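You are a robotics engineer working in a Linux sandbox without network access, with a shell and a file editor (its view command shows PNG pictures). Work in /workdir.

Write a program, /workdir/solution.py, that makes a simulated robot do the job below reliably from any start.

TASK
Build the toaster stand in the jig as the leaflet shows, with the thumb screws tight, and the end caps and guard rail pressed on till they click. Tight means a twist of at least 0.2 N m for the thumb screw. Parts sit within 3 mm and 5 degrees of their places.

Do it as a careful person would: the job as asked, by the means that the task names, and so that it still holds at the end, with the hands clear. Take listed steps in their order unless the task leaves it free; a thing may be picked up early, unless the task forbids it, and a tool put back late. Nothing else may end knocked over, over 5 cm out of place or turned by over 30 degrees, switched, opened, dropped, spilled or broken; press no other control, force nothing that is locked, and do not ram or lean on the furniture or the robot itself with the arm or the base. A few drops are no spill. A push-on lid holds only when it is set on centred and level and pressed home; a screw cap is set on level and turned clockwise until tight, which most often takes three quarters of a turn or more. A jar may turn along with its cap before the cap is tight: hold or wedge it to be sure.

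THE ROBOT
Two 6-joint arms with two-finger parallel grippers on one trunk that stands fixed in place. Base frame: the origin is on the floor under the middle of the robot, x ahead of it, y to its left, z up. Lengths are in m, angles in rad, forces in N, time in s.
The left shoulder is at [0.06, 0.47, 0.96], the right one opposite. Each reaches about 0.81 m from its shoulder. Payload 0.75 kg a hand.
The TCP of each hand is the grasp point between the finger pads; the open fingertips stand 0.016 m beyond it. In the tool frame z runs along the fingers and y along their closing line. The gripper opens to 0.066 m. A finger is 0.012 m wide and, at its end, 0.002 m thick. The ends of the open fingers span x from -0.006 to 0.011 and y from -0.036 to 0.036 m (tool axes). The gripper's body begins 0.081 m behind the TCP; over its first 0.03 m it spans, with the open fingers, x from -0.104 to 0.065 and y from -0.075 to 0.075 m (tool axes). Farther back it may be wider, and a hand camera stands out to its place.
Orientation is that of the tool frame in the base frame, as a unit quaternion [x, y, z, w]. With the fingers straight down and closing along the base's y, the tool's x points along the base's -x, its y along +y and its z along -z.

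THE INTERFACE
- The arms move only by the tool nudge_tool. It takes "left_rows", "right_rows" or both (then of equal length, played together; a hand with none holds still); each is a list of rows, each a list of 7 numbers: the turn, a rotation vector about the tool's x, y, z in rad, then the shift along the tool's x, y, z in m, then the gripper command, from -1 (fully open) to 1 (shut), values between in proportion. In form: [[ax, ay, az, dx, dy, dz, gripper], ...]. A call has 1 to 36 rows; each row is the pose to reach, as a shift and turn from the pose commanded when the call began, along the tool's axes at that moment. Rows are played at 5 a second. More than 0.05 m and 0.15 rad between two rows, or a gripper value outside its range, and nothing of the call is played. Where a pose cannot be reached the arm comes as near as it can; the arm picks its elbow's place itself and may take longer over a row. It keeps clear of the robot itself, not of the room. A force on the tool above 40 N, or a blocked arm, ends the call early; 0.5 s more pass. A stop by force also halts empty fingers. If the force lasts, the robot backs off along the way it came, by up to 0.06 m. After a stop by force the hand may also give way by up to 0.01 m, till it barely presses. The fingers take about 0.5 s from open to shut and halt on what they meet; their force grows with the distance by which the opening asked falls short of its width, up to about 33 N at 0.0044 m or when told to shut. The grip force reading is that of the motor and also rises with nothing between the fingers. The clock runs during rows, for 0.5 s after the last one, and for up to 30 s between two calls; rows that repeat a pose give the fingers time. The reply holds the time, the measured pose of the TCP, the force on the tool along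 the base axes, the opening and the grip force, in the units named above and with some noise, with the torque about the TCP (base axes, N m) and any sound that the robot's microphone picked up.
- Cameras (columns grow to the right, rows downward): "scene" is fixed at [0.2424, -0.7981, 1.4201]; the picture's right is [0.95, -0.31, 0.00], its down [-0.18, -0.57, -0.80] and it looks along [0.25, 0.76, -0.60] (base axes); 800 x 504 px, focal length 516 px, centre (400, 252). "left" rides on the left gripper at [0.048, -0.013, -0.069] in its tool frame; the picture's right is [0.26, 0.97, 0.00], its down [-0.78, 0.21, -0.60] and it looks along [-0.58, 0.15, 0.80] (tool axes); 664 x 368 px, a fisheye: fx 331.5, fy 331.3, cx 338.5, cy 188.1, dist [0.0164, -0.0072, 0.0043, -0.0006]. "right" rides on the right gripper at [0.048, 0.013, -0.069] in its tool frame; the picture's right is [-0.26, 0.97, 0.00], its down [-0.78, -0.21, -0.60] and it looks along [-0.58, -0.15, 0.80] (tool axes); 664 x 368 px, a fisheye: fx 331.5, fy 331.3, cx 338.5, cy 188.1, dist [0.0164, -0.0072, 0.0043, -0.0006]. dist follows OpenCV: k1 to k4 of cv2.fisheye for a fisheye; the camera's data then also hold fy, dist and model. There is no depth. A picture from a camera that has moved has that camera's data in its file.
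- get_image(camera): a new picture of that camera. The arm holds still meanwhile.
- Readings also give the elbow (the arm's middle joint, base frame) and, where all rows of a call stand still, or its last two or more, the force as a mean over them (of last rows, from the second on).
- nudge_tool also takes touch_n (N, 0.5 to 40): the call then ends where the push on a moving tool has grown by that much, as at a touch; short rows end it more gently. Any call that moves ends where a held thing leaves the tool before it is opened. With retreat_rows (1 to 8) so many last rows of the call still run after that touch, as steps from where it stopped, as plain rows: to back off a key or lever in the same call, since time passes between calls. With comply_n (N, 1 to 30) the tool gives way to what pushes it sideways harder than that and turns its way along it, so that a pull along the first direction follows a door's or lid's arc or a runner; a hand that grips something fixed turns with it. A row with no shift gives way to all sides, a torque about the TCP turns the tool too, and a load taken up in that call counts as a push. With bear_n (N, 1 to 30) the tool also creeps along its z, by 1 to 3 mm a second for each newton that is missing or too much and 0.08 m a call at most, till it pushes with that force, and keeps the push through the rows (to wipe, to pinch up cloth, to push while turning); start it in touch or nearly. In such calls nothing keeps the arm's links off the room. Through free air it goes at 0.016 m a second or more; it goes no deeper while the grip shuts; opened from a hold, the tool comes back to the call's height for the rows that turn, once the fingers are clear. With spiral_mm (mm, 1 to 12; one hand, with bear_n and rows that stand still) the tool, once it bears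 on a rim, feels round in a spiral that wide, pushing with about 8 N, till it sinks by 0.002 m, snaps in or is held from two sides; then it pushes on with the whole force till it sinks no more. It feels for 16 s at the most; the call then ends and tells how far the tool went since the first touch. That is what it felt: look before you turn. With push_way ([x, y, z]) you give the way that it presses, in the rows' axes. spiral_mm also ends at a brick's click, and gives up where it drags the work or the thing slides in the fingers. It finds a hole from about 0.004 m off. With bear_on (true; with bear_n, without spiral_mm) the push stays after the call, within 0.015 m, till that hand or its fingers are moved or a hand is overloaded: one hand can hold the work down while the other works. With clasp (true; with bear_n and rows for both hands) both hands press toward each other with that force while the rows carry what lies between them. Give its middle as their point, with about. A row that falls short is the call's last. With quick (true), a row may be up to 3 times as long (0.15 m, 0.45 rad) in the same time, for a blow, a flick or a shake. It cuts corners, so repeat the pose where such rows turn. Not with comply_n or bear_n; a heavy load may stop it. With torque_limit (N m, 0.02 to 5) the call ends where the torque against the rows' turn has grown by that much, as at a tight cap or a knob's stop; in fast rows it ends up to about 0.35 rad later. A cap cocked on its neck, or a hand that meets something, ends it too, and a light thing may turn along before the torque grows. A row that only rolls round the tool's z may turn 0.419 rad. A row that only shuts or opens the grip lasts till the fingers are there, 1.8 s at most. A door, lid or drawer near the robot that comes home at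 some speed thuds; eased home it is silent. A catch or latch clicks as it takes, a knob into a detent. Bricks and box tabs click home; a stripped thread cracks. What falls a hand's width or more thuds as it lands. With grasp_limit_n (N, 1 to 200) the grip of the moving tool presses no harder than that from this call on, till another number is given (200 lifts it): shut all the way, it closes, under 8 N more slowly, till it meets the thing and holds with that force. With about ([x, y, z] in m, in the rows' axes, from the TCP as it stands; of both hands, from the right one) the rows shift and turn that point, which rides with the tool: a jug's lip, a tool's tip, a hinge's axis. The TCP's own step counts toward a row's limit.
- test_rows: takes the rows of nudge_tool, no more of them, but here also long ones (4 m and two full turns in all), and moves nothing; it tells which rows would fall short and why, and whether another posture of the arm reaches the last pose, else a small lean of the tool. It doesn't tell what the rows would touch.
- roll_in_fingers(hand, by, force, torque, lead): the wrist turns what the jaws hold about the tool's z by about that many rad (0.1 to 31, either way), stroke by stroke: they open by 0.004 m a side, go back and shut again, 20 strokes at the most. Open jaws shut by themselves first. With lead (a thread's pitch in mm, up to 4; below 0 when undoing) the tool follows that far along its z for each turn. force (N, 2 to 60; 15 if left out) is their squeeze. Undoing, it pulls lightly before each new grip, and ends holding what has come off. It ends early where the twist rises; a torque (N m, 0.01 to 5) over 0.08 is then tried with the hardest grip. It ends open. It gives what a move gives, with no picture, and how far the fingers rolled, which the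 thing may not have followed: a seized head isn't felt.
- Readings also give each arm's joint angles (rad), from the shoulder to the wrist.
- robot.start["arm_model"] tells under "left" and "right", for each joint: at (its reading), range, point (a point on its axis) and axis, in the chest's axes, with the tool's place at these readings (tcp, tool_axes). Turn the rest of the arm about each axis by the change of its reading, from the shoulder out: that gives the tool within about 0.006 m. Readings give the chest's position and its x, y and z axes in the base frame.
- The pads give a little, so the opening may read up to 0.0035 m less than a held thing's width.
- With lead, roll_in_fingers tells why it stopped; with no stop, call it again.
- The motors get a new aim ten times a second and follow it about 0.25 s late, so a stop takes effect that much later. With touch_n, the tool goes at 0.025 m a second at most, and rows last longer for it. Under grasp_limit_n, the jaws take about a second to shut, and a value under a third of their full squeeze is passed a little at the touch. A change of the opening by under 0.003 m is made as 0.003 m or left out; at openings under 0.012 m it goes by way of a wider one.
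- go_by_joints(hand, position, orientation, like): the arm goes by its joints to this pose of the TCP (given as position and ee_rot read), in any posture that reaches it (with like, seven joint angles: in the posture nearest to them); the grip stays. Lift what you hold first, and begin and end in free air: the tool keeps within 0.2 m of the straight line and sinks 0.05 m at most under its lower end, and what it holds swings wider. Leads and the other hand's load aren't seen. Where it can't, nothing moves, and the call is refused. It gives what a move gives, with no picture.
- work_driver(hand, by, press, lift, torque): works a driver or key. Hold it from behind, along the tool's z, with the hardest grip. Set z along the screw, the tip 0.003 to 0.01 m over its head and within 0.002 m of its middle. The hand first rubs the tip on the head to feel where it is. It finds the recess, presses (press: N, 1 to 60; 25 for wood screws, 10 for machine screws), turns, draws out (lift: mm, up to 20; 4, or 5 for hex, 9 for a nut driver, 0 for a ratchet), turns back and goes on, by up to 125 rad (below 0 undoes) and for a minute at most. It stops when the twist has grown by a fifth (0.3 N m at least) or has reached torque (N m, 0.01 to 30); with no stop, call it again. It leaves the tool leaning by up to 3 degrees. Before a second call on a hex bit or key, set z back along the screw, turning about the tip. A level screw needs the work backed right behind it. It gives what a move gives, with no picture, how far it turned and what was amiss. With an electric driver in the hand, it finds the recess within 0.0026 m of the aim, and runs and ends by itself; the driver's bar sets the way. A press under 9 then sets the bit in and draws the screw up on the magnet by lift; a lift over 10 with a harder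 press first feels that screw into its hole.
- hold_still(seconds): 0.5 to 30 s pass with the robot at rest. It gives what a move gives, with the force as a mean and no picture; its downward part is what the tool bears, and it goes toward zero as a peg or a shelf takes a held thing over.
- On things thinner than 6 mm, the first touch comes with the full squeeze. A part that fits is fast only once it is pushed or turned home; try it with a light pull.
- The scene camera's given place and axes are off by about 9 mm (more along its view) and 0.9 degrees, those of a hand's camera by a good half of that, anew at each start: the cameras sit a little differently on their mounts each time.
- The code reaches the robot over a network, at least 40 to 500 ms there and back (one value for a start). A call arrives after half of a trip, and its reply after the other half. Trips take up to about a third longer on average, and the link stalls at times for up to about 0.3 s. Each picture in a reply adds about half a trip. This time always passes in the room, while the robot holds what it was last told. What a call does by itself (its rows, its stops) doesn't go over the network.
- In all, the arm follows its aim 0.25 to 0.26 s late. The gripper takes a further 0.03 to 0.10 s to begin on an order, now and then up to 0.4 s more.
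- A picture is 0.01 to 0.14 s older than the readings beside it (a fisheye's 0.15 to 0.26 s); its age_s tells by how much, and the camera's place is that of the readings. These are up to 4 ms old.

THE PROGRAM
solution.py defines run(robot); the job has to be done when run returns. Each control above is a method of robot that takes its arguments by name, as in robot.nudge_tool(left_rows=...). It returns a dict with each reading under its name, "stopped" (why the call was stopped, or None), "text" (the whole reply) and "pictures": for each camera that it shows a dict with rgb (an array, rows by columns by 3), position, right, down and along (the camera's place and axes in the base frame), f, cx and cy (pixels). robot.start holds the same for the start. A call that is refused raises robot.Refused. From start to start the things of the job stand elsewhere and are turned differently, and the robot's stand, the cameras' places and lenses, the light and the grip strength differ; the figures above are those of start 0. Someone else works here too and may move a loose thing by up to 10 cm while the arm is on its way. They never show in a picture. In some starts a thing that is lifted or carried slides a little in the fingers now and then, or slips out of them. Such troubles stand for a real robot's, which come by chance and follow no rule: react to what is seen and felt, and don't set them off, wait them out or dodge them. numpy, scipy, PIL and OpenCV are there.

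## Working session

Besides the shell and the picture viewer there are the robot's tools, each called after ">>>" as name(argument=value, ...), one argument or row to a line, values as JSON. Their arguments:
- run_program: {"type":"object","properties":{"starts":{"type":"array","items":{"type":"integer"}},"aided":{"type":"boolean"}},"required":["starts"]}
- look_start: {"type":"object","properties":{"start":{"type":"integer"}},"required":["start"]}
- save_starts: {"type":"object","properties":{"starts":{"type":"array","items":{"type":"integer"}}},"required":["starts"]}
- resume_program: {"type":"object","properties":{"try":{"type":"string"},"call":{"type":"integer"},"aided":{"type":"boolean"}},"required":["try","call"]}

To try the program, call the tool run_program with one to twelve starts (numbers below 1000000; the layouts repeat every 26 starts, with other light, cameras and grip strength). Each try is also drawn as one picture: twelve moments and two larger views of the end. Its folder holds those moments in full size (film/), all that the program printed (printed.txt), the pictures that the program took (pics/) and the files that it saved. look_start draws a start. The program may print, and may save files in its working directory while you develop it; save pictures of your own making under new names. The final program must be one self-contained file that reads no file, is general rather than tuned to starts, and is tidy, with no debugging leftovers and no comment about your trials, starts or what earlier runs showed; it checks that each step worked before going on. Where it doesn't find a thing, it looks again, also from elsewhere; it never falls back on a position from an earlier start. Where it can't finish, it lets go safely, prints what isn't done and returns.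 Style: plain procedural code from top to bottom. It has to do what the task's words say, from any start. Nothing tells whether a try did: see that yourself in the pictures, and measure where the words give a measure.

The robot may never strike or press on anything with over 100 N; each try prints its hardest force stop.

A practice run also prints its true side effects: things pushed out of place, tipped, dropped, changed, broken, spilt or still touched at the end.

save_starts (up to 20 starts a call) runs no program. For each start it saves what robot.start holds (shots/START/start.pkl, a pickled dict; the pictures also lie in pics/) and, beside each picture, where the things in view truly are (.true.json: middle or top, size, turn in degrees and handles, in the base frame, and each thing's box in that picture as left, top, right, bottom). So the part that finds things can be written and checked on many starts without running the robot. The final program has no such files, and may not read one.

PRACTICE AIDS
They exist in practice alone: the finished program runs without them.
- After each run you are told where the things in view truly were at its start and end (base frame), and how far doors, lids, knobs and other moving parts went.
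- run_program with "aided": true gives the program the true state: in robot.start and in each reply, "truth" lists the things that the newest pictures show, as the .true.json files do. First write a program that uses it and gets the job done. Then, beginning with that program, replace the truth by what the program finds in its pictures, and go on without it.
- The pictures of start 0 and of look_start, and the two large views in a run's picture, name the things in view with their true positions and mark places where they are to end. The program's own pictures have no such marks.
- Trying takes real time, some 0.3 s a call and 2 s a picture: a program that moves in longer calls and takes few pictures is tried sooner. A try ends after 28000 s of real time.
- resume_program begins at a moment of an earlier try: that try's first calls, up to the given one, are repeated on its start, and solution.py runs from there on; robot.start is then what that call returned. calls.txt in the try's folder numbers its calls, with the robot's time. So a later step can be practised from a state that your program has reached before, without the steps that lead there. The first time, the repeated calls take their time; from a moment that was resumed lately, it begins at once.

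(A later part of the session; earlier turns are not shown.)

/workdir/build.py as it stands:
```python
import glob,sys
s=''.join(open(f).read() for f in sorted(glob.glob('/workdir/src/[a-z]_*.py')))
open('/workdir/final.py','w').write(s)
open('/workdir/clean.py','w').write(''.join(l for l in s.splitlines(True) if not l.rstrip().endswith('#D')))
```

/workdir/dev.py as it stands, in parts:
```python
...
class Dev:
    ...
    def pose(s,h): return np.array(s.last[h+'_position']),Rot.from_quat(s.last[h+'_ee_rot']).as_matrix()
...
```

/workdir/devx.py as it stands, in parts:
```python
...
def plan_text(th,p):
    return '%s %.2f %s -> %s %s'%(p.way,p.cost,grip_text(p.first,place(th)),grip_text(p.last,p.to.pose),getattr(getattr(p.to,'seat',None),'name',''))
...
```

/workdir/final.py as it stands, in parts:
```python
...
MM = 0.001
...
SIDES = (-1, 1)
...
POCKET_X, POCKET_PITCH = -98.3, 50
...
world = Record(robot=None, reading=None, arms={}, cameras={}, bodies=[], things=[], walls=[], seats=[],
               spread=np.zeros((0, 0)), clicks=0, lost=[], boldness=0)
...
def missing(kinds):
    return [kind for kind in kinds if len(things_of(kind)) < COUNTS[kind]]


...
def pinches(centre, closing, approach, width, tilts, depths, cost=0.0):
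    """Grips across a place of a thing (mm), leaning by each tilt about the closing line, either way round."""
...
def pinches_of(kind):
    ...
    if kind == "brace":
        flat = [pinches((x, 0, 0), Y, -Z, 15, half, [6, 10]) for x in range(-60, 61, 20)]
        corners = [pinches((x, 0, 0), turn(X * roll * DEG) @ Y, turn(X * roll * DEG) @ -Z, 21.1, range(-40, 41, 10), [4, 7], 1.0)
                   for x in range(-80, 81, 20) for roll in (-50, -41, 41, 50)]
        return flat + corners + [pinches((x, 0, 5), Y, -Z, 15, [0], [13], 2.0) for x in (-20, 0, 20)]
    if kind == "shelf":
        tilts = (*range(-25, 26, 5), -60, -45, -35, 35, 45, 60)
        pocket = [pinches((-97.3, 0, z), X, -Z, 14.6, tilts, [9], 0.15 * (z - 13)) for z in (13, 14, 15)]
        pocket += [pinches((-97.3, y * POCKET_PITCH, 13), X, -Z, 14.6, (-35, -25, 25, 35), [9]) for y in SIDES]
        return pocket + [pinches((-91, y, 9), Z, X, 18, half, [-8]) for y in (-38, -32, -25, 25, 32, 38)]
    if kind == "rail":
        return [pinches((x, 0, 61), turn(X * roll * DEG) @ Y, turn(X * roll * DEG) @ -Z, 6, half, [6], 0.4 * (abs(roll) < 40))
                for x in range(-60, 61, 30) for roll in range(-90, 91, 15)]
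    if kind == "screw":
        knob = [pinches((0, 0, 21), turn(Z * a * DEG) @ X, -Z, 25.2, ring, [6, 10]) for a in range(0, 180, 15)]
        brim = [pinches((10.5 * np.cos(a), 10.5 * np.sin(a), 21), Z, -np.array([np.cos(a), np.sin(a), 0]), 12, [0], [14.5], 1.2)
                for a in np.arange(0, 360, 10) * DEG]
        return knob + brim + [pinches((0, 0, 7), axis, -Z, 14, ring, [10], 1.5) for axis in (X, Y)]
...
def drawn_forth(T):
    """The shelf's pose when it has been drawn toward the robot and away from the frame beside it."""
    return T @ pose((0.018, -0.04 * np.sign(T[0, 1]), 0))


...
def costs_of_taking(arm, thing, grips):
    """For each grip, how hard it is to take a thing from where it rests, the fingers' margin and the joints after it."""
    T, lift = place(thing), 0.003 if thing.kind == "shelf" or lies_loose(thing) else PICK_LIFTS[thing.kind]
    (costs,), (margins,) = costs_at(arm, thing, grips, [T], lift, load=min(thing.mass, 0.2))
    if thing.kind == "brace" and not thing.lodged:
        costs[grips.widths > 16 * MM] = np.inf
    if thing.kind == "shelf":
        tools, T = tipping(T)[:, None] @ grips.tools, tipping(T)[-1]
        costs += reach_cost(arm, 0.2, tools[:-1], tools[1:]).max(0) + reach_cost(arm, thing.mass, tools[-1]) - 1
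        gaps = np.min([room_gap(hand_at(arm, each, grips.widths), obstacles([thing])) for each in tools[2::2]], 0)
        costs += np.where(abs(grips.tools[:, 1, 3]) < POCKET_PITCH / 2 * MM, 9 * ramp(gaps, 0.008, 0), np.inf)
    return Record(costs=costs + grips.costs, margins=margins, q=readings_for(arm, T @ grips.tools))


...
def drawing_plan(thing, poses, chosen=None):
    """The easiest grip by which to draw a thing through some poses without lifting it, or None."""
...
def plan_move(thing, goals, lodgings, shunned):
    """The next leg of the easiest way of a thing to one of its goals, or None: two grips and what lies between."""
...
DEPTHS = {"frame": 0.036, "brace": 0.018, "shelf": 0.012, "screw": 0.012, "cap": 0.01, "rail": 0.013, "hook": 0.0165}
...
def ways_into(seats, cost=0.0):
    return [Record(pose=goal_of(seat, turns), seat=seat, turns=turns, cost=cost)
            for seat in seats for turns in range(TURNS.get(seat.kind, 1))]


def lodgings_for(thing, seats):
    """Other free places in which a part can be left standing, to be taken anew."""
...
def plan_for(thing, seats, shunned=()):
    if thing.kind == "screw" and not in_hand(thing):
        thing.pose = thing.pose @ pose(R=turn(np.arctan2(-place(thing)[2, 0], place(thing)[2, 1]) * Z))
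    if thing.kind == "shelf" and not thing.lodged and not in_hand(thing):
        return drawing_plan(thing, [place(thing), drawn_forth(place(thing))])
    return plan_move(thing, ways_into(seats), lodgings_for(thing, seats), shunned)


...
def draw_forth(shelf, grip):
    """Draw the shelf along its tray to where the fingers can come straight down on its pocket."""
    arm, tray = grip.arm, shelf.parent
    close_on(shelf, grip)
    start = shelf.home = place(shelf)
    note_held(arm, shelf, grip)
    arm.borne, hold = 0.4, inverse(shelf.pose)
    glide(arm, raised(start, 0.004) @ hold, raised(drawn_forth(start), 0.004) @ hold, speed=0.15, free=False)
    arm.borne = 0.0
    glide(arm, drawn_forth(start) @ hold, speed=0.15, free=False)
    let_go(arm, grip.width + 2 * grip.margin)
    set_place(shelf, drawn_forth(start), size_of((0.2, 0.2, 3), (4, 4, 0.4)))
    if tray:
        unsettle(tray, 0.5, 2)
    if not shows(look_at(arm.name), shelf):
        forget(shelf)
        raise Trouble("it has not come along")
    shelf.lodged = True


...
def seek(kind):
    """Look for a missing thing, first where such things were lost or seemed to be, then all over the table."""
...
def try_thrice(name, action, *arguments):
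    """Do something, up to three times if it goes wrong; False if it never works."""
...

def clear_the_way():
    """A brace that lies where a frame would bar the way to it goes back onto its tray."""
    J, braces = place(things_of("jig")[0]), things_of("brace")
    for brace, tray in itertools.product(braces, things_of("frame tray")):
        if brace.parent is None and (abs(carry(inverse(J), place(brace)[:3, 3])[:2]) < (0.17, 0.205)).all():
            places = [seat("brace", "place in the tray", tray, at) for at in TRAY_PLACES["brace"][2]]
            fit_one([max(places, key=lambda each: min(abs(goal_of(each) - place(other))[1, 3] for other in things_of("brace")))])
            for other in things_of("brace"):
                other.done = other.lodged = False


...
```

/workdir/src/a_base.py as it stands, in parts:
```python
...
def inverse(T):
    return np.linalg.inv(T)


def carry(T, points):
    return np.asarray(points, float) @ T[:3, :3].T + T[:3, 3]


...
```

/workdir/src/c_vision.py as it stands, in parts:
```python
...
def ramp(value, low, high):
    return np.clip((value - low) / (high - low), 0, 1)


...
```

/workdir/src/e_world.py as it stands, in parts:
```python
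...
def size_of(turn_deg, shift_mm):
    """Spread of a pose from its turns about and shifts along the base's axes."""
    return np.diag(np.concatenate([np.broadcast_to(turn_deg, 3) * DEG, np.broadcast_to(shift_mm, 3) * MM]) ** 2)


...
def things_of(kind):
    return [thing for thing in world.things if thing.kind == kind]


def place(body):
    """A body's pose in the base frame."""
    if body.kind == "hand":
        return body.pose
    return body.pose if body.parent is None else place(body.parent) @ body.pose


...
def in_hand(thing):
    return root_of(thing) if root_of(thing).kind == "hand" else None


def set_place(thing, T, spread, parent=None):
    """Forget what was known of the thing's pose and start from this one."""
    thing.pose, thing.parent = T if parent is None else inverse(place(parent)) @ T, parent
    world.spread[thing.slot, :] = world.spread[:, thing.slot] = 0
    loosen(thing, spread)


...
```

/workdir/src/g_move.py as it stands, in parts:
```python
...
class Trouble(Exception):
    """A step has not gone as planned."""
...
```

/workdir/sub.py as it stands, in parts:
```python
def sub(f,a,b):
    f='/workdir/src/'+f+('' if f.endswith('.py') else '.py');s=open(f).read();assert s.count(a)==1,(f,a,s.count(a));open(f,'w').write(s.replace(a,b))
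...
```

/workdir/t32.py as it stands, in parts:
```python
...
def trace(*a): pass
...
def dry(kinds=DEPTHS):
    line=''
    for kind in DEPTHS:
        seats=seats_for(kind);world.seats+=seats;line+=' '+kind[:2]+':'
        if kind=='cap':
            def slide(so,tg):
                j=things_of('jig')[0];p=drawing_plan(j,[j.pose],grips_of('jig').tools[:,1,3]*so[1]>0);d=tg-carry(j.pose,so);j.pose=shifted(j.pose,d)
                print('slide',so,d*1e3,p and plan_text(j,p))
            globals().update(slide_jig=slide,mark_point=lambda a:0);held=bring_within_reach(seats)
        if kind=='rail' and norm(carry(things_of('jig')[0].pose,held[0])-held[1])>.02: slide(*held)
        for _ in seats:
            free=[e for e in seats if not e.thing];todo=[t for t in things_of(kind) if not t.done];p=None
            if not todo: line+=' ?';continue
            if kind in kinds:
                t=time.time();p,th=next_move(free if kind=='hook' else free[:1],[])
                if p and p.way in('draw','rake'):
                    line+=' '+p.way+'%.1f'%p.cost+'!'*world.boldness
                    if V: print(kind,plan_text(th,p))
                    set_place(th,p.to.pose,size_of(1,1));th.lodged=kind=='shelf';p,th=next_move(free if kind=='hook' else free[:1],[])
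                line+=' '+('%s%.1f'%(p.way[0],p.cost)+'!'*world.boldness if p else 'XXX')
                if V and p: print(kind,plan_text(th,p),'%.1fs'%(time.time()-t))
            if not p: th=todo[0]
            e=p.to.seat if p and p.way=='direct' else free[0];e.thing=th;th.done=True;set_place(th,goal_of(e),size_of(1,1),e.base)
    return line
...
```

```bash
cd /workdir && cp -r src src_bak5 && cat sub.py && python - <<'EOF'
exec(open('sub.py').read())
sub('j_grasp','''    return T @ pose((0.018, -0.04 * np.sign(T[0, 1]), 0))''','''    ahead = carry(inverse(things_of("jig")[0].pose), T[:3, 3])[0]
    return T @ pose((0.018, -np.clip(ahead + 0.121, 0.04, 0.06) * np.sign(T[0, 1]), 0))''')
sub('j_grasp','''        pocket += [pinches((-97.3, y * POCKET_PITCH, 13), X, -Z, 14.6, (-35, -25, 25, 35), [9]) for y in SIDES]
''','')
sub('j_grasp','''        costs += np.where(abs(grips.tools[:, 1, 3]) < POCKET_PITCH / 2 * MM, 9 * ramp(gaps, 0.008, 0), np.inf)''','''        costs += np.where(grips.widths < 16 * MM, 9 * ramp(gaps, 0.008, 0), np.inf)''')
sub('k_seats','''    if thing.kind == "shelf" and not thing.lodged and not in_hand(thing):
        return drawing_plan(thing, [place(thing), drawn_forth(place(thing))])
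    return plan_move(thing, ways_into(seats), lodgings_for(thing, seats), shunned)''','''    plan = plan_move(thing, ways_into(seats), lodgings_for(thing, seats), shunned)
    if not plan and thing.kind == "shelf" and world.boldness > 1 and not in_hand(thing):
        return drawing_plan(thing, [place(thing), drawn_forth(place(thing))])
    return plan''')
sub('l_hands','''        raise Trouble("it has not come along")
    shelf.lodged = True
''','''        raise Trouble("it has not come along")
''')
sub('z_job','''def clear_the_way():
    """A brace that lies where a frame would bar the way to it goes back onto its tray."""
''','''def draw_shelf():
    if missing(["shelf"]) and not seek("shelf"):
        raise Trouble("it is not to be seen")
    shelf = things_of("shelf")[0]
    for world.boldness in range(3):
        plan = drawing_plan(shelf, [place(shelf), drawn_forth(place(shelf))])
        if plan:
            trace("PLAN", plan_text(shelf, plan), world.boldness)  #D
            return draw_forth(shelf, plan.first)


def clear_the_way():
    """Move what the frames would bar the way to: the shelf is drawn forth, a stray brace goes back onto its tray."""
    try_thrice("shelf", draw_shelf)
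''')
s=open('t32.py').read()
s=s.replace("""    line=''
    for kind in DEPTHS:""","""    world.boldness=0;th=things_of('shelf')[0];p=drawing_plan(th,[place(th),drawn_forth(place(th))]);line='draw%.1f'%p.cost if p else 'NODRAW'
    if V and p: print(plan_text(th,p))
    set_place(th,drawn_forth(place(th)),size_of(1,1))
    for kind in DEPTHS:""")
open('t32.py','w').write(s)
EOF
python build.py && python t32.py 033_start7{8,9} 033_start8{0..6} 032_start6{1,2,4,6,9} -k=shelf,frame -v | grep -v '^frame\|slide'
```

```text
def sub(f,a,b):
    f='/workdir/src/'+f+('' if f.endswith('.py') else '.py');s=open(f).read();assert s.count(a)==1,(f,a,s.count(a));open(f,'w').write(s.replace(a,b))
def cut(f,a,b,new=''):
    """replace from marker a up to (not including) marker b"""
    f='/workdir/src/'+f+('' if f.endswith('.py') else '.py');s=open(f).read();assert s.count(a)==1,(f,a,s.count(a));i=s.index(a);j=s.index(b,i+1) if b else len(s);open(f,'w').write(s[:i]+new+s[j:])
draw 1.93 l t0 az-91 m9 [-97   3  22] -> l t0 az-91 m9 [-97   3  22] 
shelf hand over 9.87 l t15 az-1 m9 [-97  -1  23] -> r t39 az52 m9 [-84 -33   9]  0.2s
L0 [601 -43] draw1.9 fr: h4.9 d2.1 br: sh: h9.9 sc: ca: ra: ho: 1s
draw 1.95 l t0 az-122 m9 [-97   3  22] -> l t0 az-122 m9 [-97   3  22] 
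shelf hand over 10.23 l t15 az-0 m9 [-97  -1  23] -> r t30 az44 m9 [-84 -33   9]  0.2s
L1 [552 -38] draw2.0 fr: d4.4 d1.7 br: sh: h10.2 sc: ca: ra: ho: 1s
draw 2.03 l t5 az-1 m9 [-97   4  22] -> l t5 az-1 m9 [-97   4  22] 
shelf hand over 9.60 l t15 az-0 m9 [-97  -1  23] -> r t38 az51 m9 [-84 -33   9]  0.3s
L2 [601 -87] draw2.0 fr: d4.7 d1.6 br: sh: h9.6 sc: ca: ra: ho: 1s
draw 2.30 l t20 az1 m9 [-97   6  21] -> l t20 az1 m9 [-97   6  21] 
shelf hand over 9.55 l t0 az-89 m9 [-97  -3  22] -> r t25 az96 m9 [-82  39   9]  0.3s
L3 [ 568 -188] draw2.3 fr: d2.8 d1.4 br: sh: h9.6 sc: ca: ra: ho: 1s
draw 1.95 l t0 az-39 m9 [-97   3  22] -> l t0 az-39 m9 [-97   3  22] 
shelf hand over 10.32 l t15 az1 m9 [-97  -1  23] -> r t41 az44 m9 [-84 -33   9]  0.2s
L4 [604 -39] draw2.0 fr: h4.6 d2.2 br: sh: h10.3 sc: ca: ra: ho: 1s
draw 1.96 l t0 az56 m9 [-97  -3  22] -> l t0 az56 m9 [-97  -3  22] 
shelf hand over 9.95 l t15 az0 m9 [-97  -1  23] -> r t39 az50 m9 [-84 -33   9]  0.2s
L5 [556 -40] draw2.0 fr: d4.0 d1.7 br: sh: h10.0 sc: ? ca: ra: ho: ? ? 1s
draw 2.32 l t20 az-1 m9 [-97   6  21] -> l t20 az-1 m9 [-97   6  21] 
shelf hand over 10.37 l t25 az-1 m9 [-97   1  24] -> r t30 az10 m9 [-83 -29   9]  0.2s
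L6 [ 555 -185] draw2.3 fr: d2.7 d1.3 br: sh: h10.4 sc: ca: ra: ho: 1s
draw 2.31 l t20 az-1 m9 [-97   6  21] -> l t20 az-1 m9 [-97   6  21] 
shelf hand over 10.38 l t0 az-98 m9 [-97  -3  22] -> r t29 az96 m9 [-82  33   9]  0.2s
L7 [ 551 -193] draw2.3 fr: d2.7 d1.3 br: sh: h10.4 sc: ca: ra: ho: 1s
draw 2.29 l t20 az-0 m9 [-97   6  21] -> l t20 az-0 m9 [-97   6  21] 
shelf hand over 9.84 l t20 az-0 m9 [-97   0  24] -> r t40 az36 m9 [-83 -35   9]  0.2s
L8 [ 606 -137] draw2.3 fr: d3.7 d1.4 br: sh: h9.8 sc: ca: ra: ho: 1s
draw 1.94 l t0 az-123 m9 [-97   3  22] -> l t0 az-123 m9 [-97   3  22] 
shelf hand over 9.76 l t15 az-0 m9 [-97  -1  23] -> r t38 az40 m9 [-84 -33   9]  0.2s
L9 [554 -42] draw1.9 fr: d3.9 d1.6 br: sh: h9.8 sc: ca: ra: ho: ? ? 1s
draw 2.39 r t25 az-0 m9 [-97   7  21] -> r t25 az-0 m9 [-97   7  21] 
shelf hand over 9.58 l t15 az-1 m9 [-97  -1  23] -> r t33 az38 m9 [-83 -29   9]  0.2s
L10 [ 555 -241] draw2.4 fr: d2.6 d1.2 br: sh: h9.6 sc: ca: ra: ho: 0s
draw 3.22 l t45 az-0 m9 [-97   4  23] -> l t45 az-0 m9 [-97   4  23] 
shelf hand over 9.81 l t25 az-1 m9 [-97   1  24] -> r t34 az34 m9 [-83 -35   9]  0.3s
L12 [ 653 -185] draw3.2 fr: h5.8 d1.5 br: sh: h9.8 sc: ca: ra: ho: ? ? 1s
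draw 2.02 l t5 az0 m9 [-97   4  22] -> l t5 az0 m9 [-97   4  22] 
shelf hand over 9.67 l t15 az2 m9 [-97  -1  23] -> r t38 az28 m9 [-83 -35   9]  0.2s
L14 [ 555 -138] draw2.0 fr: d2.9 d1.5 br: sh: h9.7 sc: ca: ra: ho: 1s
draw 2.50 l t35 az-0 m9 [-97   8  20] -> l t35 az-0 m9 [-97   8  20] 
shelf hand over 9.81 l t20 az-0 m9 [-97   0  24] -> r t36 az24 m9 [-83 -35   9]  0.3s
L17 [ 589 -198] draw2.5 fr: d2.9 d1.3 br: sh: h9.8 sc: ca: ra: ho: 1s
```

>>> run_program(
  starts=[89,91,93],
)

```text
start 89: the program ran to its end; ended at 3434 s after 1490 calls; force stops 1, the hardest at 42 N; side effects: none; picture: runs/034_start89/film.png
truly, at the start (base frame, m): assembly jig middle [0.553, -0.04, 0.764], turned -90.0 degrees; side frame middle [0.468, -0.41, 0.851], turned 90.0 degrees; side frame middle [0.468, -0.475, 0.851], turned 90.0 degrees; cross brace middle [0.538, -0.254, 0.764], turned 169.0 degrees; cross brace middle [0.468, -0.312, 0.764], turned 0.0 degrees; cross brace middle [0.468, -0.356, 0.764], turned 0.0 degrees; steel shelf middle [0.46, 0.271, 0.77], turned -2.0 degrees; utensil hook middle [0.372, 0.028, 0.754], turned -111.0 degrees; utensil hook middle [0.375, -0.097, 0.784], turned 34.0 degrees; utensil hook middle [0.367, -0.039, 0.754], turned -140.0 degrees; utensil hook middle [0.373, -0.186, 0.754], turned 66.0 degrees; utensil hook middle [0.368, -0.14, 0.784], turned -90.0 degrees; guard rail middle [0.466, 0.414, 0.781], turned -2.0 degrees; thumb screw middle [0.311, 0.113, 0.77], turned -90.0 degrees; end cap middle [0.311, -0.072, 0.758], turned -90.0 degrees; thumb screw middle [0.311, 0.067, 0.77], turned -90.0 degrees
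truly, at the end (base frame, m): assembly jig middle [0.553, -0.04, 0.764], turned -90.0 degrees; side frame middle [0.553, 0.09, 0.854], turned -90.0 degrees; side frame middle [0.554, -0.17, 0.854], turned 90.0 degrees; cross brace middle [0.494, -0.04, 0.809], turned 90.0 degrees; cross brace middle [0.614, -0.04, 0.809], turned -90.0 degrees; cross brace middle [0.554, -0.04, 0.809], turned -90.0 degrees; steel shelf middle [0.548, -0.04, 0.931], turned -90.0 degrees; utensil hook middle [0.442, -0.14, 0.926], turned -90.0 degrees; utensil hook middle [0.442, 0.06, 0.926], turned -90.0 degrees; utensil hook middle [0.442, 0.01, 0.925], turned -90.0 degrees; utensil hook middle [0.442, -0.04, 0.925], turned -90.0 degrees; utensil hook middle [0.442, -0.09, 0.925], turned -90.0 degrees; guard rail middle [0.632, -0.04, 0.958], turned -90.0 degrees; thumb screw middle [0.598, 0.1, 0.933], turned -55.0 degrees; end cap middle [0.656, 0.1, 0.956], turned -90.0 degrees; thumb screw middle [0.599, -0.18, 0.933], turned -144.0 degrees
front cross brace: it is not in its seat
front cross brace: it does not go in
back left end cap: it is not where it was
guard rail: it is not in its seat
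hook: it is not where it was
The toaster stand is built.

start 91: the program ran to its end; ended at 3170 s after 1292 calls; force stops 0; side effects: none; picture: runs/034_start91/film.png
truly, at the start (base frame, m): assembly jig middle [0.553, -0.09, 0.764], turned -90.0 degrees; side frame middle [0.468, -0.46, 0.851], turned 90.0 degrees; side frame middle [0.468, -0.525, 0.851], turned 90.0 degrees; cross brace middle [0.517, -0.276, 0.747], turned -1.0 degrees; cross brace middle [0.468, -0.362, 0.764], turned 0.0 degrees; cross brace middle [0.468, -0.406, 0.764], turned 0.0 degrees; steel shelf middle [0.473, 0.222, 0.77], turned 0.0 degrees; utensil hook middle [0.36, -0.005, 0.754], turned -153.0 degrees; utensil hook middle [0.368, -0.04, 0.784], turned -90.0 degrees; utensil hook middle [0.367, -0.085, 0.754], turned 79.0 degrees; utensil hook middle [0.363, -0.139, 0.754], turned -88.0 degrees; utensil hook middle [0.35, -0.254, 0.754], turned 111.0 degrees; guard rail middle [0.473, 0.365, 0.781], turned 0.0 degrees; thumb screw middle [0.347, 0.071, 0.758], turned -97.0 degrees; end cap middle [0.311, -0.122, 0.758], turned -90.0 degrees; thumb screw middle [0.288, 0.043, 0.756], turned 117.0 degrees
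truly, at the end (base frame, m): assembly jig middle [0.553, -0.09, 0.764], turned -90.0 degrees; side frame middle [0.554, 0.04, 0.854], turned -90.0 degrees; side frame middle [0.553, -0.22, 0.854], turned 90.0 degrees; cross brace middle [0.554, -0.09, 0.809], turned -90.0 degrees; cross brace middle [0.613, -0.09, 0.809], turned 90.0 degrees; cross brace middle [0.494, -0.09, 0.809], turned 90.0 degrees; steel shelf middle [0.547, -0.09, 0.931], turned -90.0 degrees; utensil hook middle [0.442, 0.01, 0.926], turned -90.0 degrees; utensil hook middle [0.441, -0.139, 0.925], turned -90.0 degrees; utensil hook middle [0.441, -0.09, 0.925], turned -90.0 degrees; utensil hook middle [0.441, -0.189, 0.925], turned -90.0 degrees; utensil hook middle [0.441, -0.04, 0.926], turned -89.0 degrees; guard rail middle [0.632, -0.09, 0.958], turned -90.0 degrees; thumb screw middle [0.599, 0.05, 0.933], turned 91.0 degrees; end cap middle [0.656, 0.05, 0.956], turned -1.0 degrees; thumb screw middle [0.508, -0.23, 0.933], turned -74.0 degrees
guard rail: it does not go in
hook 1: the fingers have missed it
hook 1: the fingers have missed it
hook 1: the fingers have missed it
hook 1: the fingers have missed it
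hook 1: the fingers have missed it
hook 1: the fingers have missed it
The toaster stand is built.

start 93: the program ran to its end; ended at 3117 s after 1370 calls; force stops 0; side effects: none; picture: runs/034_start93/film.png
truly, at the start (base frame, m): assembly jig middle [0.553, -0.14, 0.764], turned -90.0 degrees; side frame middle [0.443, -0.506, 0.851], turned 92.0 degrees; side frame middle [0.445, -0.571, 0.851], turned 92.0 degrees; cross brace middle [0.437, -0.364, 0.764], turned 2.0 degrees; cross brace middle [0.452, -0.4, 0.764], turned -179.0 degrees; cross brace middle [0.441, -0.452, 0.764], turned 2.0 degrees; steel shelf middle [0.473, 0.172, 0.77], turned 0.0 degrees; utensil hook middle [0.368, -0.04, 0.784], turned -90.0 degrees; utensil hook middle [0.351, -0.109, 0.754], turned 179.0 degrees; utensil hook middle [0.368, -0.14, 0.784], turned -90.0 degrees; utensil hook middle [0.348, 0.014, 0.754], turned 35.0 degrees; utensil hook middle [0.357, -0.272, 0.754], turned 167.0 degrees; guard rail middle [0.473, 0.315, 0.781], turned 0.0 degrees; thumb screw middle [0.301, 0.052, 0.753], turned 86.0 degrees; end cap middle [0.311, -0.172, 0.758], turned -90.0 degrees; thumb screw middle [0.311, -0.033, 0.77], turned -90.0 degrees
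truly, at the end (base frame, m): assembly jig middle [0.554, -0.139, 0.764], turned -90.0 degrees; side frame middle [0.556, -0.009, 0.854], turned -90.0 degrees; side frame middle [0.553, -0.269, 0.854], turned 90.0 degrees; cross brace middle [0.554, -0.14, 0.809], turned 90.0 degrees; cross brace middle [0.495, -0.139, 0.809], turned -90.0 degrees; cross brace middle [0.614, -0.14, 0.809], turned 90.0 degrees; steel shelf middle [0.549, -0.139, 0.931], turned -91.0 degrees; utensil hook middle [0.442, -0.138, 0.926], turned -91.0 degrees; utensil hook middle [0.441, -0.238, 0.926], turned -89.0 degrees; utensil hook middle [0.442, -0.188, 0.925], turned -90.0 degrees; utensil hook middle [0.443, -0.038, 0.925], turned -91.0 degrees; utensil hook middle [0.443, -0.088, 0.925], turned -91.0 degrees; guard rail middle [0.633, -0.14, 0.958], turned 89.0 degrees; thumb screw middle [0.511, 0.001, 0.933], turned -177.0 degrees; end cap middle [0.451, -0.278, 0.956], turned 89.0 degrees; thumb screw middle [0.601, 0.001, 0.933], turned -79.0 degrees
shelf: it has shifted in the fingers
shelf: it has shifted in the fingers
shelf: it has shifted in the fingers
back right thumb screw: it is not in its seat
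back left end cap: it has shifted in the fingers
The toaster stand is built.
```

View /workdir/runs/034_start89/film.png

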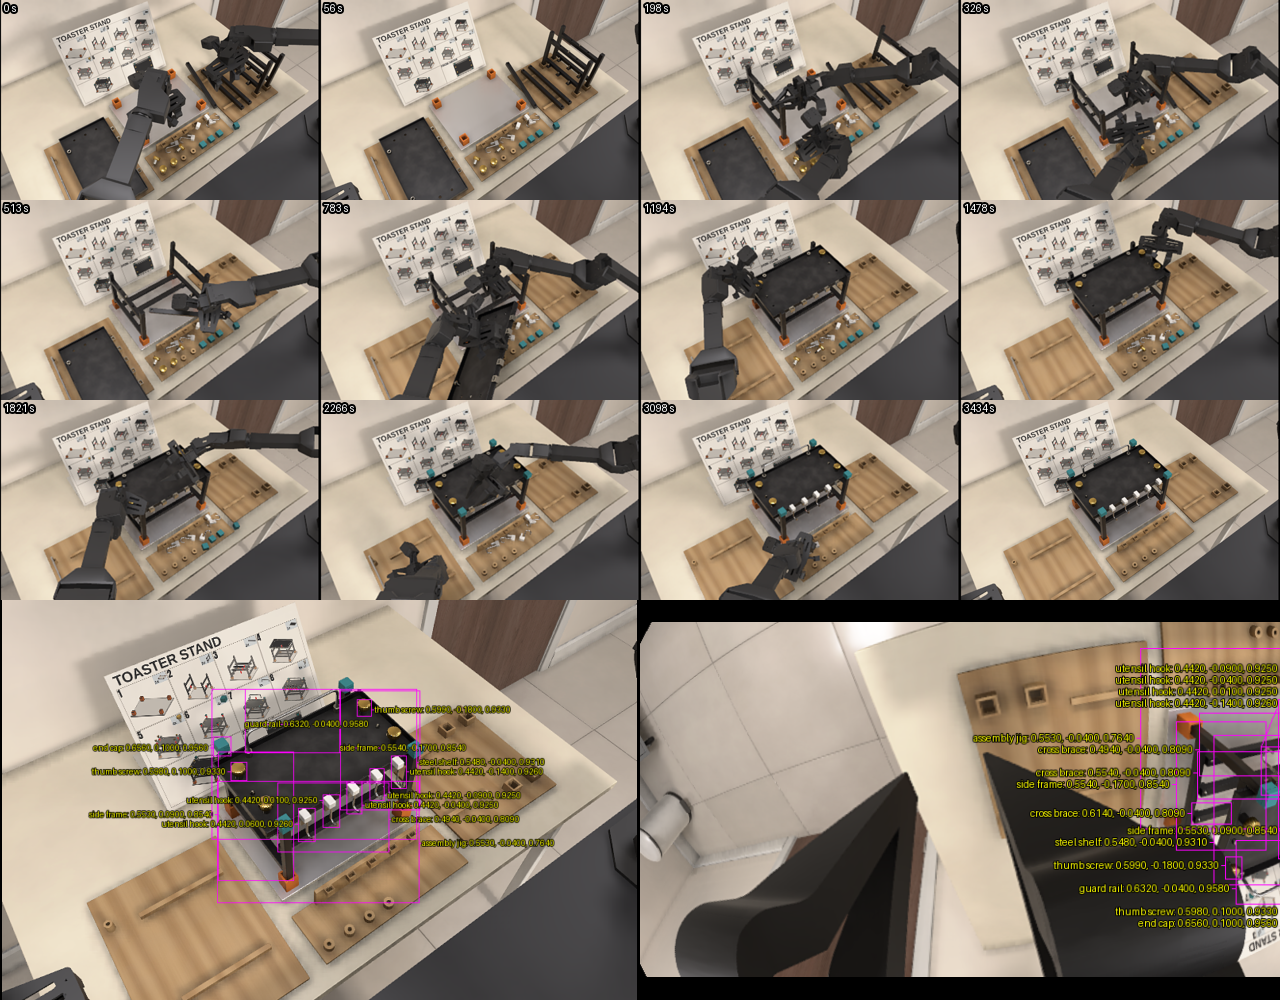

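```bash
cd /workdir && cat L.sh && ls runs/034_start89 runs/034_start89/film && for r in 89 91 93; do echo == $r; grep -c . runs/034_start$r/log.txt; grep -a 'TROUBLE\|!!' runs/034_start$r/log.txt | cut -c1-150; done; tail -5 runs/034_start89/printed.txt
```

```text
#!/bin/bash
# L.sh RUN from to [extra grep -v pattern]
awk -v a=$2 -v b=$3 '$1>=a && $1<=b' /workdir/runs/$1/log.txt | grep -v -E "bring|find | CK |doubt|${4:-@@@}" | sed -E 's/^([0-9]+) [0-9]+\/[0-9]+/\1/; s/ cross brace//; s/ thumb screw//' | cut -c1-${W:-125}
runs/034_start89:
calls.pkl
calls.txt
ck
film
film.png
log.txt
pics
printed.txt
snap
solution.py

runs/034_start89/film:
00_0s.png
01_56s.png
02_198s.png
03_326s.png
04_513s.png
05_783s.png
06_1194s.png
07_1478s.png
08_1821s.png
09_2266s.png
10_3098s.png
11_3434s.png
== 89
986
267 574/65 TROUBLE it is not in its seat
321 715/69 TROUBLE it does not go in
857 2135/144 !! nudge_tool None (heard: snap)
864 2161/152 TROUBLE it is not where it was
924 2325/175 !! nudge_tool None (heard: snap)
950 2380/180 !! nudge_tool None (heard: snap)
977 2456/185 !! nudge_tool None (heard: snap)
1014 2565/189 !! nudge_tool stopped in row 4 (left hand): the force on the tool passed its limit at 42 N (the readings are from after the stop); the c
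1024 2591/191 TROUBLE it is not in its seat
1053 2671/194 !! nudge_tool None (heard: snap)
1063 2697/197 TROUBLE it is not where it was
== 91
970
786 2205/137 !! nudge_tool None (heard: snap)
828 2323/158 !! nudge_tool None (heard: snap)
851 2379/161 !! nudge_tool None (heard: snap)
877 2452/167 !! nudge_tool None (heard: snap)
947 2728/172 TROUBLE it does not go in
980 2835/175 !! nudge_tool None (heard: snap)
1189 3358/222 TROUBLE the fingers have missed it
1199 3379/224 TROUBLE the fingers have missed it
1210 3405/227 TROUBLE the fingers have missed it
1220 3425/229 TROUBLE the fingers have missed it
1232 3448/231 TROUBLE the fingers have missed it
1243 3473/235 TROUBLE the fingers have missed it
== 93
947
293 619/66 TROUBLE it has shifted in the fingers
304 663/70 TROUBLE it has shifted in the fingers
314 696/73 TROUBLE it has shifted in the fingers
391 866/89 TROUBLE it is not in its seat
940 2615/154 !! nudge_tool None (heard: snap)
1000 2814/185 TROUBLE it has shifted in the fingers
1063 3028/209 !! nudge_tool None (heard: snap)
1088 3093/214 !! nudge_tool None (heard: snap)
1114 3152/216 !! nudge_tool None (heard: snap)
1161 3283/222 !! nudge_tool None (heard: snap)
front cross brace: it does not go in
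back left end cap: it is not where it was
guard rail: it is not in its seat
hook: it is not where it was
The toaster stand is built.
```

```bash
cd /workdir
cp -r src src_bak6; ./L.sh 034_start89 228 345 'view' | cut -c1-140
```

```text
231 held 0.88 202.0 [0.4 0.5 -0.3 -0.2 -0.5 -0.3] op 14.2
237 sink 12.0 is 14.6 1.52 14.2
238 sink 4.00 is 6.66 1.83 14.2
239 sink -3.00 is 4.10 1.24 14.2
240 wiggled -5.76
242 where 0.41 324.0 stray 0.87 306.0 [7.3 0.5 0.2 -1.6 8.1 2.9]
246 held far 0.82 245.0 [7.3 -0.0 -0.2 -0.5 -4.2 7.0]
246 held 0.58 308.0 [0.5 0.3 -0.2 -0.2 -0.4 -0.7] op 14.2
253 sink 12.0 is 12.8 1.48 14.2
254 sink 4.00 is 7.34 1.46 14.2
255 sink -3.00 is -2.96 1.47 14.2
257 where 0.85 199.0 stray 0.87 201.0 [3.3 -0.1 -1.2 0.4 2.3 0.3]
262 where 0.33 397.0 stray 0.90 314.0 [10.1 -2.7 -4.7 6.8 2.9 -15.2]
264 where 0.37 519.0 stray 0.63 425.0 [1.8 -4.4 -6.2 5.6 4.5 -5.5]
267 where 0.36 617.0 stray 0.61 480.0 [5.7 -6.9 -5.5 6.7 1.9 -11.2]
267 TROUBLE it is not in its seat
267 PLAN brace 14 direct 0.67 r t23 az69 m9 [-1  0  7] -> r t15 az90 m9 [-1  0  7] front 0
269 before brace 14 (0.66 195) 
272 before brace 14 (0.56 228) 
275 shut 14.4 of 15.0
276 lifted 14.4
277 held 0.91 110.0 [-0.0 -0.0 -0.0 0.1 0.1 0.0] op 14.4
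277 PLAN brace 14 direct 0.98 r t23 az68 m5 [-2  0 14] -> r t9 az87 m9 [-2  0 14] front 0
281 held 0.87 224.0 [-0.5 -5.9 0.1 1.6 -0.1 7.6] op 14.2
286 sink 12.0 is 16.4 2.19 14.2
287 wiggled 16.9
288 wiggled 13.9
289 sink 4.00 is 8.88 3.83 14.2
290 wiggled 8.88
291 wiggled 8.75
295 held 0.85 196.0 [-0.2 -6.6 -0.2 -2.0 -0.1 8.3] op 14.2
303 sink 12.0 is 15.7 1.56 14.2
304 wiggled 15.9
305 wiggled 15.8
309 held 0.73 356.0 [0.3 -10.1 -0.2 -5.6 0.3 9.1] op 14.2
318 sink 12.0 is 19.0 1.79 14.2
319 wiggled 20.2
320 wiggled 18.4
321 TROUBLE it does not go in
321 PLAN brace 14 direct 1.30 r t5 az92 m5 [ 5 -1 14] -> r t5 az93 m9 [ 5 -1 14] front 0
325 held 0.86 247.0 [0.2 -9.9 0.1 -6.4 -0.5 8.7] op 14.2
336 sink 12.0 is 7.58 2.26 14.2
337 sink 4.00 is 6.37 1.14 14.2
338 sink -3.00 is 0.41 1.06 14.2
340 where 0.88 300.0 stray 0.88 300.0 [0.4 0.1 0.1 -0.2 0.0 0.5]
345 where 0.83 439.0 stray 0.83 438.0 [0.4 -0.1 -0.0 0.0 -0.4 0.3]
345 PLAN shelf 6 hand over 9.96 l t15 az-2 m9 [-97  -1  23] -> r t33 az47 m9 [-84 -27   9]  0
```

```bash
cd /workdir && cat lg.py && ./L.sh 034_start89 212 232 | cut -c1-140 && ls runs/034_start89/snap | sort -n | awk '$1+0>=225 && $1+0<=330' | tr '\n' ' '
```

```text
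# lg.py RUN n1 n2 ... (or RUN:n) : sheet of snaps
import sys,cv2,numpy as np
run=None;ims=[]
for a in sys.argv[1:]:
    if 'start' in a: run=a;continue
    ims.append(cv2.imread(f'/workdir/runs/{run}/snap/{a}.jpg'))
n=len(ims);size=(830,460) if n<=2 else (700,388) if n<=4 else (560,310)
ims=[cv2.resize(i,size,interpolation=cv2.INTER_AREA) for i in ims if i is not None]
c=2 if len(ims)<=4 else 3
while len(ims)%c: ims.append(ims[0]*0)
cv2.imwrite('/workdir/v/c.png',np.vstack([np.hstack(ims[i:i+c]) for i in range(0,len(ims),c)]))
216 view left (0.89 125) 
216 view right (0.90 183) 
216 PLAN brace 14 direct 2.68 r t5 az0 m9 [57  0  6] -> r t0 az95 m9 [57  0  6] front 0
219 before brace 14 (0.86 265) 
221 before brace 14 (0.93 263) 
223 shut 14.2 of 15.0
224 lifted 14.2
225 held 0.90 114.0 [0.0 -0.0 -0.0 -0.1 0.0 0.1] op 14.2
225 view right (0.91 115) 
225 PLAN brace 14 direct 1.76 r t5 az0 m5 [58  0  5] -> r t1 az119 m9 [58  0  5] front 0
231 held 0.88 202.0 [0.4 0.5 -0.3 -0.2 -0.5 -0.3] op 14.2
231 view right (0.91 112) 
231 view left (0.84 93) 
225.jpg 231.jpg 233.jpg 235.jpg 246.jpg 248.jpg 250.jpg 267.jpg 269.jpg 272.jpg 277.jpg 281.jpg 283.jpg 295.jpg 298.jpg 301.jpg 309.jpg 311.jpg 313.jpg 325.jpg 328.jpg 330.jpg 
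```

```bash
cd /workdir && python lg.py 034_start89 231 246 267 269 295 309
```

```text
(no output)
```

View /workdir/v/c.png

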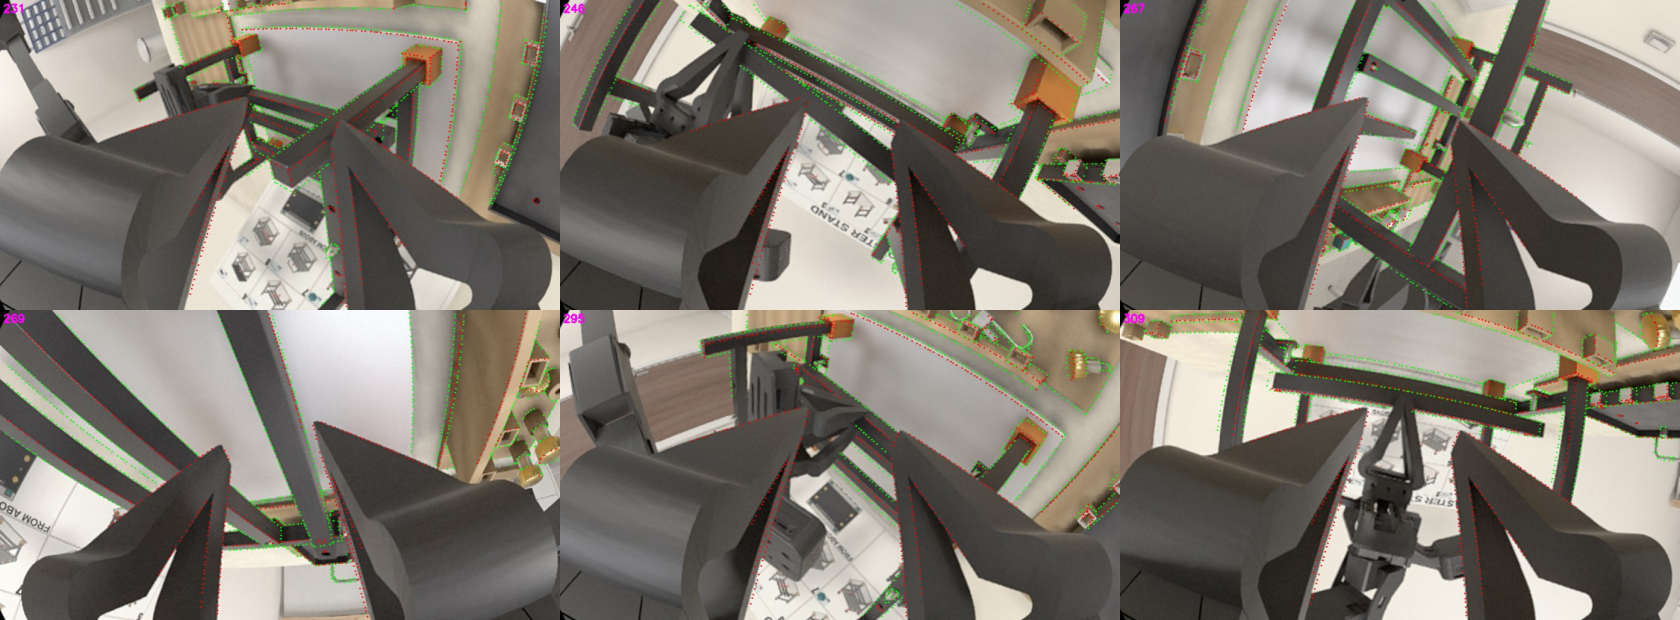

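```bash
cd /workdir && ./L.sh 034_start91 1165 1292 'view' | cut -c1-140; echo; ./L.sh 034_start91 905 985 'view' | cut -c1-140; echo;  ./L.sh 034_start89 985 1056 'view' | cut -c1-140
```

```text
1165 where 0.83 115.0 stray 0.85 112.0 [-0.4 -1.8 -0.6 1.9 -0.6 1.3]
1170 PLAN hook 24 hand over 16.81 r t33 az-6 m5 [-9 11 -2] -> l t103 az-89 m5 [-5 -5 -1]  1
1172 before hook 24 (0.81 147) 
1174 before hook 24 (0.79 151) 
1176 shut 28.8 of 29.5
1177 lifted 28.8
1178 held 0.87 122.0 [0.0 -0.0 -0.0 0.0 -0.0 0.1] op 28.8
1178 PLAN hook 24 hand over 12.09 r t33 az-8 m5 [-8 10 -2] -> l t82 az-113 m5 [-5 -8 -4]  1
1181 held 0.83 123.0 [0.9 1.0 -1.1 0.8 -0.5 -1.3] op 28.8
1183 before hook 24 (0.74 144) 
1185 before hook 24 (0.72 179) 
1187 shut 21.8 of 19.2
1189 TROUBLE the fingers have missed it
1189 PLAN hook 24 hand over 13.44 r t52 az85 m5 [-8  8 -2] -> l t93 az-123 m5 [-5 -8 -2]  0
1191 held 0.82 132.0 [0.6 -1.1 -1.6 1.6 -0.5 -2.4] op 28.8
1193 before hook 24 (0.79 145) 
1195 before hook 24 (0.79 174) 
1197 shut 21.8 of 19.2
1199 TROUBLE the fingers have missed it
1199 PLAN hook 24 hand over 14.95 r t51 az95 m5 [-9  6 -2] -> l t103 az-108 m5 [-5 -5  1]  0
1201 held 0.74 134.0 [1.9 -1.5 -1.7 3.3 -0.1 -4.0] op 28.8
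1203 before hook 24 (0.76 150) 
1205 before hook 24 (0.78 184) 
1208 shut 22.3 of 19.2
1210 TROUBLE the fingers have missed it
1210 PLAN hook 24 hand over 13.03 r t70 az125 m5 [-8 10 -2] -> l t100 az-125 m5 [-5 -8 -4]  0
1212 held 0.84 123.0 [-0.1 -0.7 -2.6 1.0 -0.3 -1.1] op 28.8
1214 before hook 24 (0.84 157) 
1216 before hook 24 (0.81 181) 
1218 shut 22.1 of 19.2
1220 TROUBLE the fingers have missed it
1220 PLAN hook 24 hand over 14.18 r t51 az98 m5 [-9  8 -2] -> l t74 az-127 m5 [-5 -6  0]  0
1223 held 0.83 124.0 [-0.6 -0.5 -2.1 2.4 -0.4 -2.3] op 28.8
1225 before hook 24 (0.76 156) 
1227 before hook 24 (0.74 183) 
1230 shut 21.8 of 19.2
1232 TROUBLE the fingers have missed it
1232 PLAN hook 24 hand over 14.58 r t78 az93 m5 [-8 12 -2] -> l t97 az-119 m5 [-5 -5 -1]  1
1235 held 0.84 128.0 [1.4 -0.3 -1.3 -0.1 -0.6 0.1] op 28.8
1237 before hook 24 (0.74 156) 
1239 before hook 24 (0.80 182) 
1241 shut 21.6 of 19.2
1243 TROUBLE the fingers have missed it
1243 PLAN hook 24 hand over 11.82 r t65 az110 m5 [-8 13 -1] -> l t76 az-107 m5 [-5 -8 -4]  1
1245 held 0.88 123.0 [0.8 -0.3 -2.0 -0.6 -0.7 1.3] op 28.8
1247 before hook 24 (0.78 145) 
1250 before hook 24 (0.79 173) 
1252 shut 19.0 of 19.2
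1257 held 0.78 178.0 [0.0 -0.0 0.0 0.0 -0.0 0.0] op 19.0
1257 PLAN hook 24 hand over 7.37 l t77 az-109 m5 [-5 -9 -5] -> r t89 az37 m9 [-2  0 20]  0
1259 held 0.79 182.0 [-0.8 -5.1 -1.4 -0.6 0.2 3.0] op 19.0
1262 before hook 24 (0.79 91) 
1264 before hook 24 (0.71 87) 
1266 shut 13.2 of 13.8
1270 held 0.78 104.0 [0.0 -0.0 0.0 -0.0 -0.0 0.1] op 13.0
1270 PLAN hook 24 direct 2.52 r t88 az36 m5 [-3  0 20] -> r t2 az-62 m9 [-3  0 20] hook 1 0
1275 held 0.80 232.0 [-1.3 1.2 -0.1 -0.5 -0.3 -0.4] op 13.0
1277 sink 10.5 is 8.46 0.44 13.0
1278 sink 2.50 is 0.87 0.83 13.0
1279 sink -3.00 is -0.29 0.51 12.7
1281 where 0.84 181.0 stray 0.85 184.0 [0.5 0.5 1.3 -0.3 0.6 -0.1]
1286 where 0.85 177.0 stray 0.87 177.0 [-1.2 -4.2 -0.7 -0.3 0.2 0.9]

909 sink 7.00 is 13.6 1.31 4.80
910 wiggled 10.8
911 wiggled 10.5
915 held 0.86 202.0 [-0.0 -2.0 0.4 0.5 -0.2 -0.1] op 4.8
923 sink 7.00 is 14.2 1.59 4.80
924 wiggled 13.1
925 wiggled 4.96
926 sink -1.00 is 2.55 6.41 4.80
927 sink -2.00 is 1.10 6.93 4.80
929 where 0.77 169.0 stray 0.95 175.0 [0.6 0.6 4.1 7.3 5.3 -0.5]
933 held 0.79 205.0 [-0.2 -2.2 0.7 1.6 0.3 -1.5] op 4.8
941 sink 7.00 is 10.7 0.42 4.80
942 wiggled 9.01
943 sink -1.00 is 1.74 1.26 4.80
944 sink -2.00 is 1.23 1.31 4.80
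946 where 0.71 159.0 stray 0.85 157.0 [-2.2 3.7 2.0 -0.3 -4.4 1.5]
947 TROUBLE it does not go in
947 PLAN rail 15 direct 1.17 l t71 az-55 m5 [-66   0  62] -> l t71 az-54 m9 [-66   0  62] guard rail 0
951 held 0.81 234.0 [0.4 -5.2 1.0 1.3 1.3 -1.5] op 4.8
960 sink 7.00 is 12.7 3.04 4.80
961 wiggled 12.5
962 wiggled 11.8
966 held 0.86 185.0 [0.5 -7.5 -0.2 1.1 1.3 -0.6] op 4.8
975 sink 7.00 is 8.36 1.40 4.80
976 sink -1.00 is 1.31 1.57 4.80
977 sink -2.00 is 1.13 2.36 4.80
979 where 0.86 180.0 stray 0.86 180.0 [-1.3 -0.9 -1.4 3.6 -3.6 -0.6]
980 !! nudge_tool None (heard: snap)
980 press 13 sunk 0.1 p [641.2 -24.0 988.1] F [1.4 -3.8 13.6] T*10 [-2.1 -0.2 1.9] op 4.80 ff 32.9 lag [-3.8 18.3 14.1 -18.3 
984 PLAN hook 28 direct 2.54 r t2 az-31 m9 [-8  0 22] -> r t0 az-145 m9 [-8  0 22] hook 2 0

986 before rail 15 (0.88 170) 
988 shut 4.30 of 6.00
990 tray 0.94 41.0 0.94 
992 tray 0.99 38.0 0.99 
993 lifted 3.40
994 held far 0.66 79.0 [2.5 2.7 3.7 -3.7 5.7 -1.2]
994 held 0.59 77.0 [-0.0 0.0 -0.0 0.1 0.1 -0.2] op 3.4
994 PLAN rail 15 direct 0.83 l t60 az70 m5 [-58  -4  62] -> l t61 az-19 m9 [-58  -4  62] guard rail 0
999 held 0.81 184.0 [-0.2 1.7 0.7 0.2 0.8 -2.5] op 3.4
1006 sink 7.00 is 13.6 1.33 3.40
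1007 wiggled 5.70
1008 sink -1.00 is 3.55 1.02 2.60
1009 sink -2.00 is -0.96 0.65 2.40
1011 where 0.78 148.0 stray 0.82 158.0 [0.5 -0.2 2.5 -2.4 1.7 -1.0]
1012 press 13 sunk 1.6 p [622.9 15.6 986.1] F [11.2 -13.0 21.4] T*10 [0.6 2.2 1.1] op 2.40 ff 30.3 lag [-2.1 40.3 13.4 22.6 2
1013 press 20 sunk 3.1 p [621.4 15.6 984.6] F [-2.1 1.4 27.9] T*10 [-3.0 -1.0 -2.7] op 1.70 ff 30.3 lag [-4.8 66.4 30.7 33.5 
1014 !! nudge_tool stopped in row 4 (left hand): the force on the tool passed its limit at 42 N (the readings are from after 
1014 press 26 sunk 2.6 p [621.5 15.9 985.1] F [-8.7 9.4 -1.8] T*10 [-0.9 -2.3 -2.0] op 1.70 ff 31.0 lag [0.0 0.0 0.0 0.0 0.0 
1020 where 0.80 166.0 stray 0.87 176.0 [-0.1 0.7 4.0 -6.0 -0.1 -1.4]
1022 where 0.63 242.0 stray 0.86 270.0 [-0.2 3.5 5.0 -7.6 -0.3 -1.4]
1024 where 0.59 317.0 stray 0.86 355.0 [-0.2 3.5 5.1 -7.3 -0.3 -1.5]
1024 TROUBLE it is not in its seat
1024 PLAN rail 15 direct 0.17 r t56 az5 m9 [57 -5 64] -> r t60 az-0 m9 [57 -5 64] guard rail 0
1027 before rail 15 (0.87 193) 
1029 before rail 15 (0.86 204) 
1032 shut 2.90 of 6.00
1035 lifted 2.60
1036 held 0.73 90.0 [0.0 -0.0 -0.0 0.0 -0.0 0.0] op 2.6
1036 PLAN rail 15 direct 0.11 r t56 az5 m5 [56 -4 63] -> r t60 az3 m9 [56 -4 63] guard rail 0
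1040 held 0.75 134.0 [0.4 2.9 0.3 0.4 -0.2 -0.5] op 2.6
1047 sink 7.00 is 9.76 2.19 2.60
1048 sink -1.00 is 1.25 2.43 2.60
1049 sink -2.00 is 0.44 2.41 2.60
1051 where 0.70 106.0 stray 0.74 108.0 [-0.2 -2.0 -0.5 4.7 -0.3 -0.7]
1052 press 13 sunk 1.2 p [624.6 -98.8 988.7] F [16.0 11.5 15.7] T*10 [-1.9 -0.3 -0.7] op 2.60 ff 31.0 lag [3.2 19.0 22.1 29.2
1053 !! nudge_tool None (heard: snap)
1053 press 20 sunk 1.7 p [624.9 -98.6 988.2] F [-9.6 -12.2 23.4] T*10 [-1.2 -3.6 4.2] op 2.60 ff 31.2 lag [3.2 59.9 36.4 41.0
```

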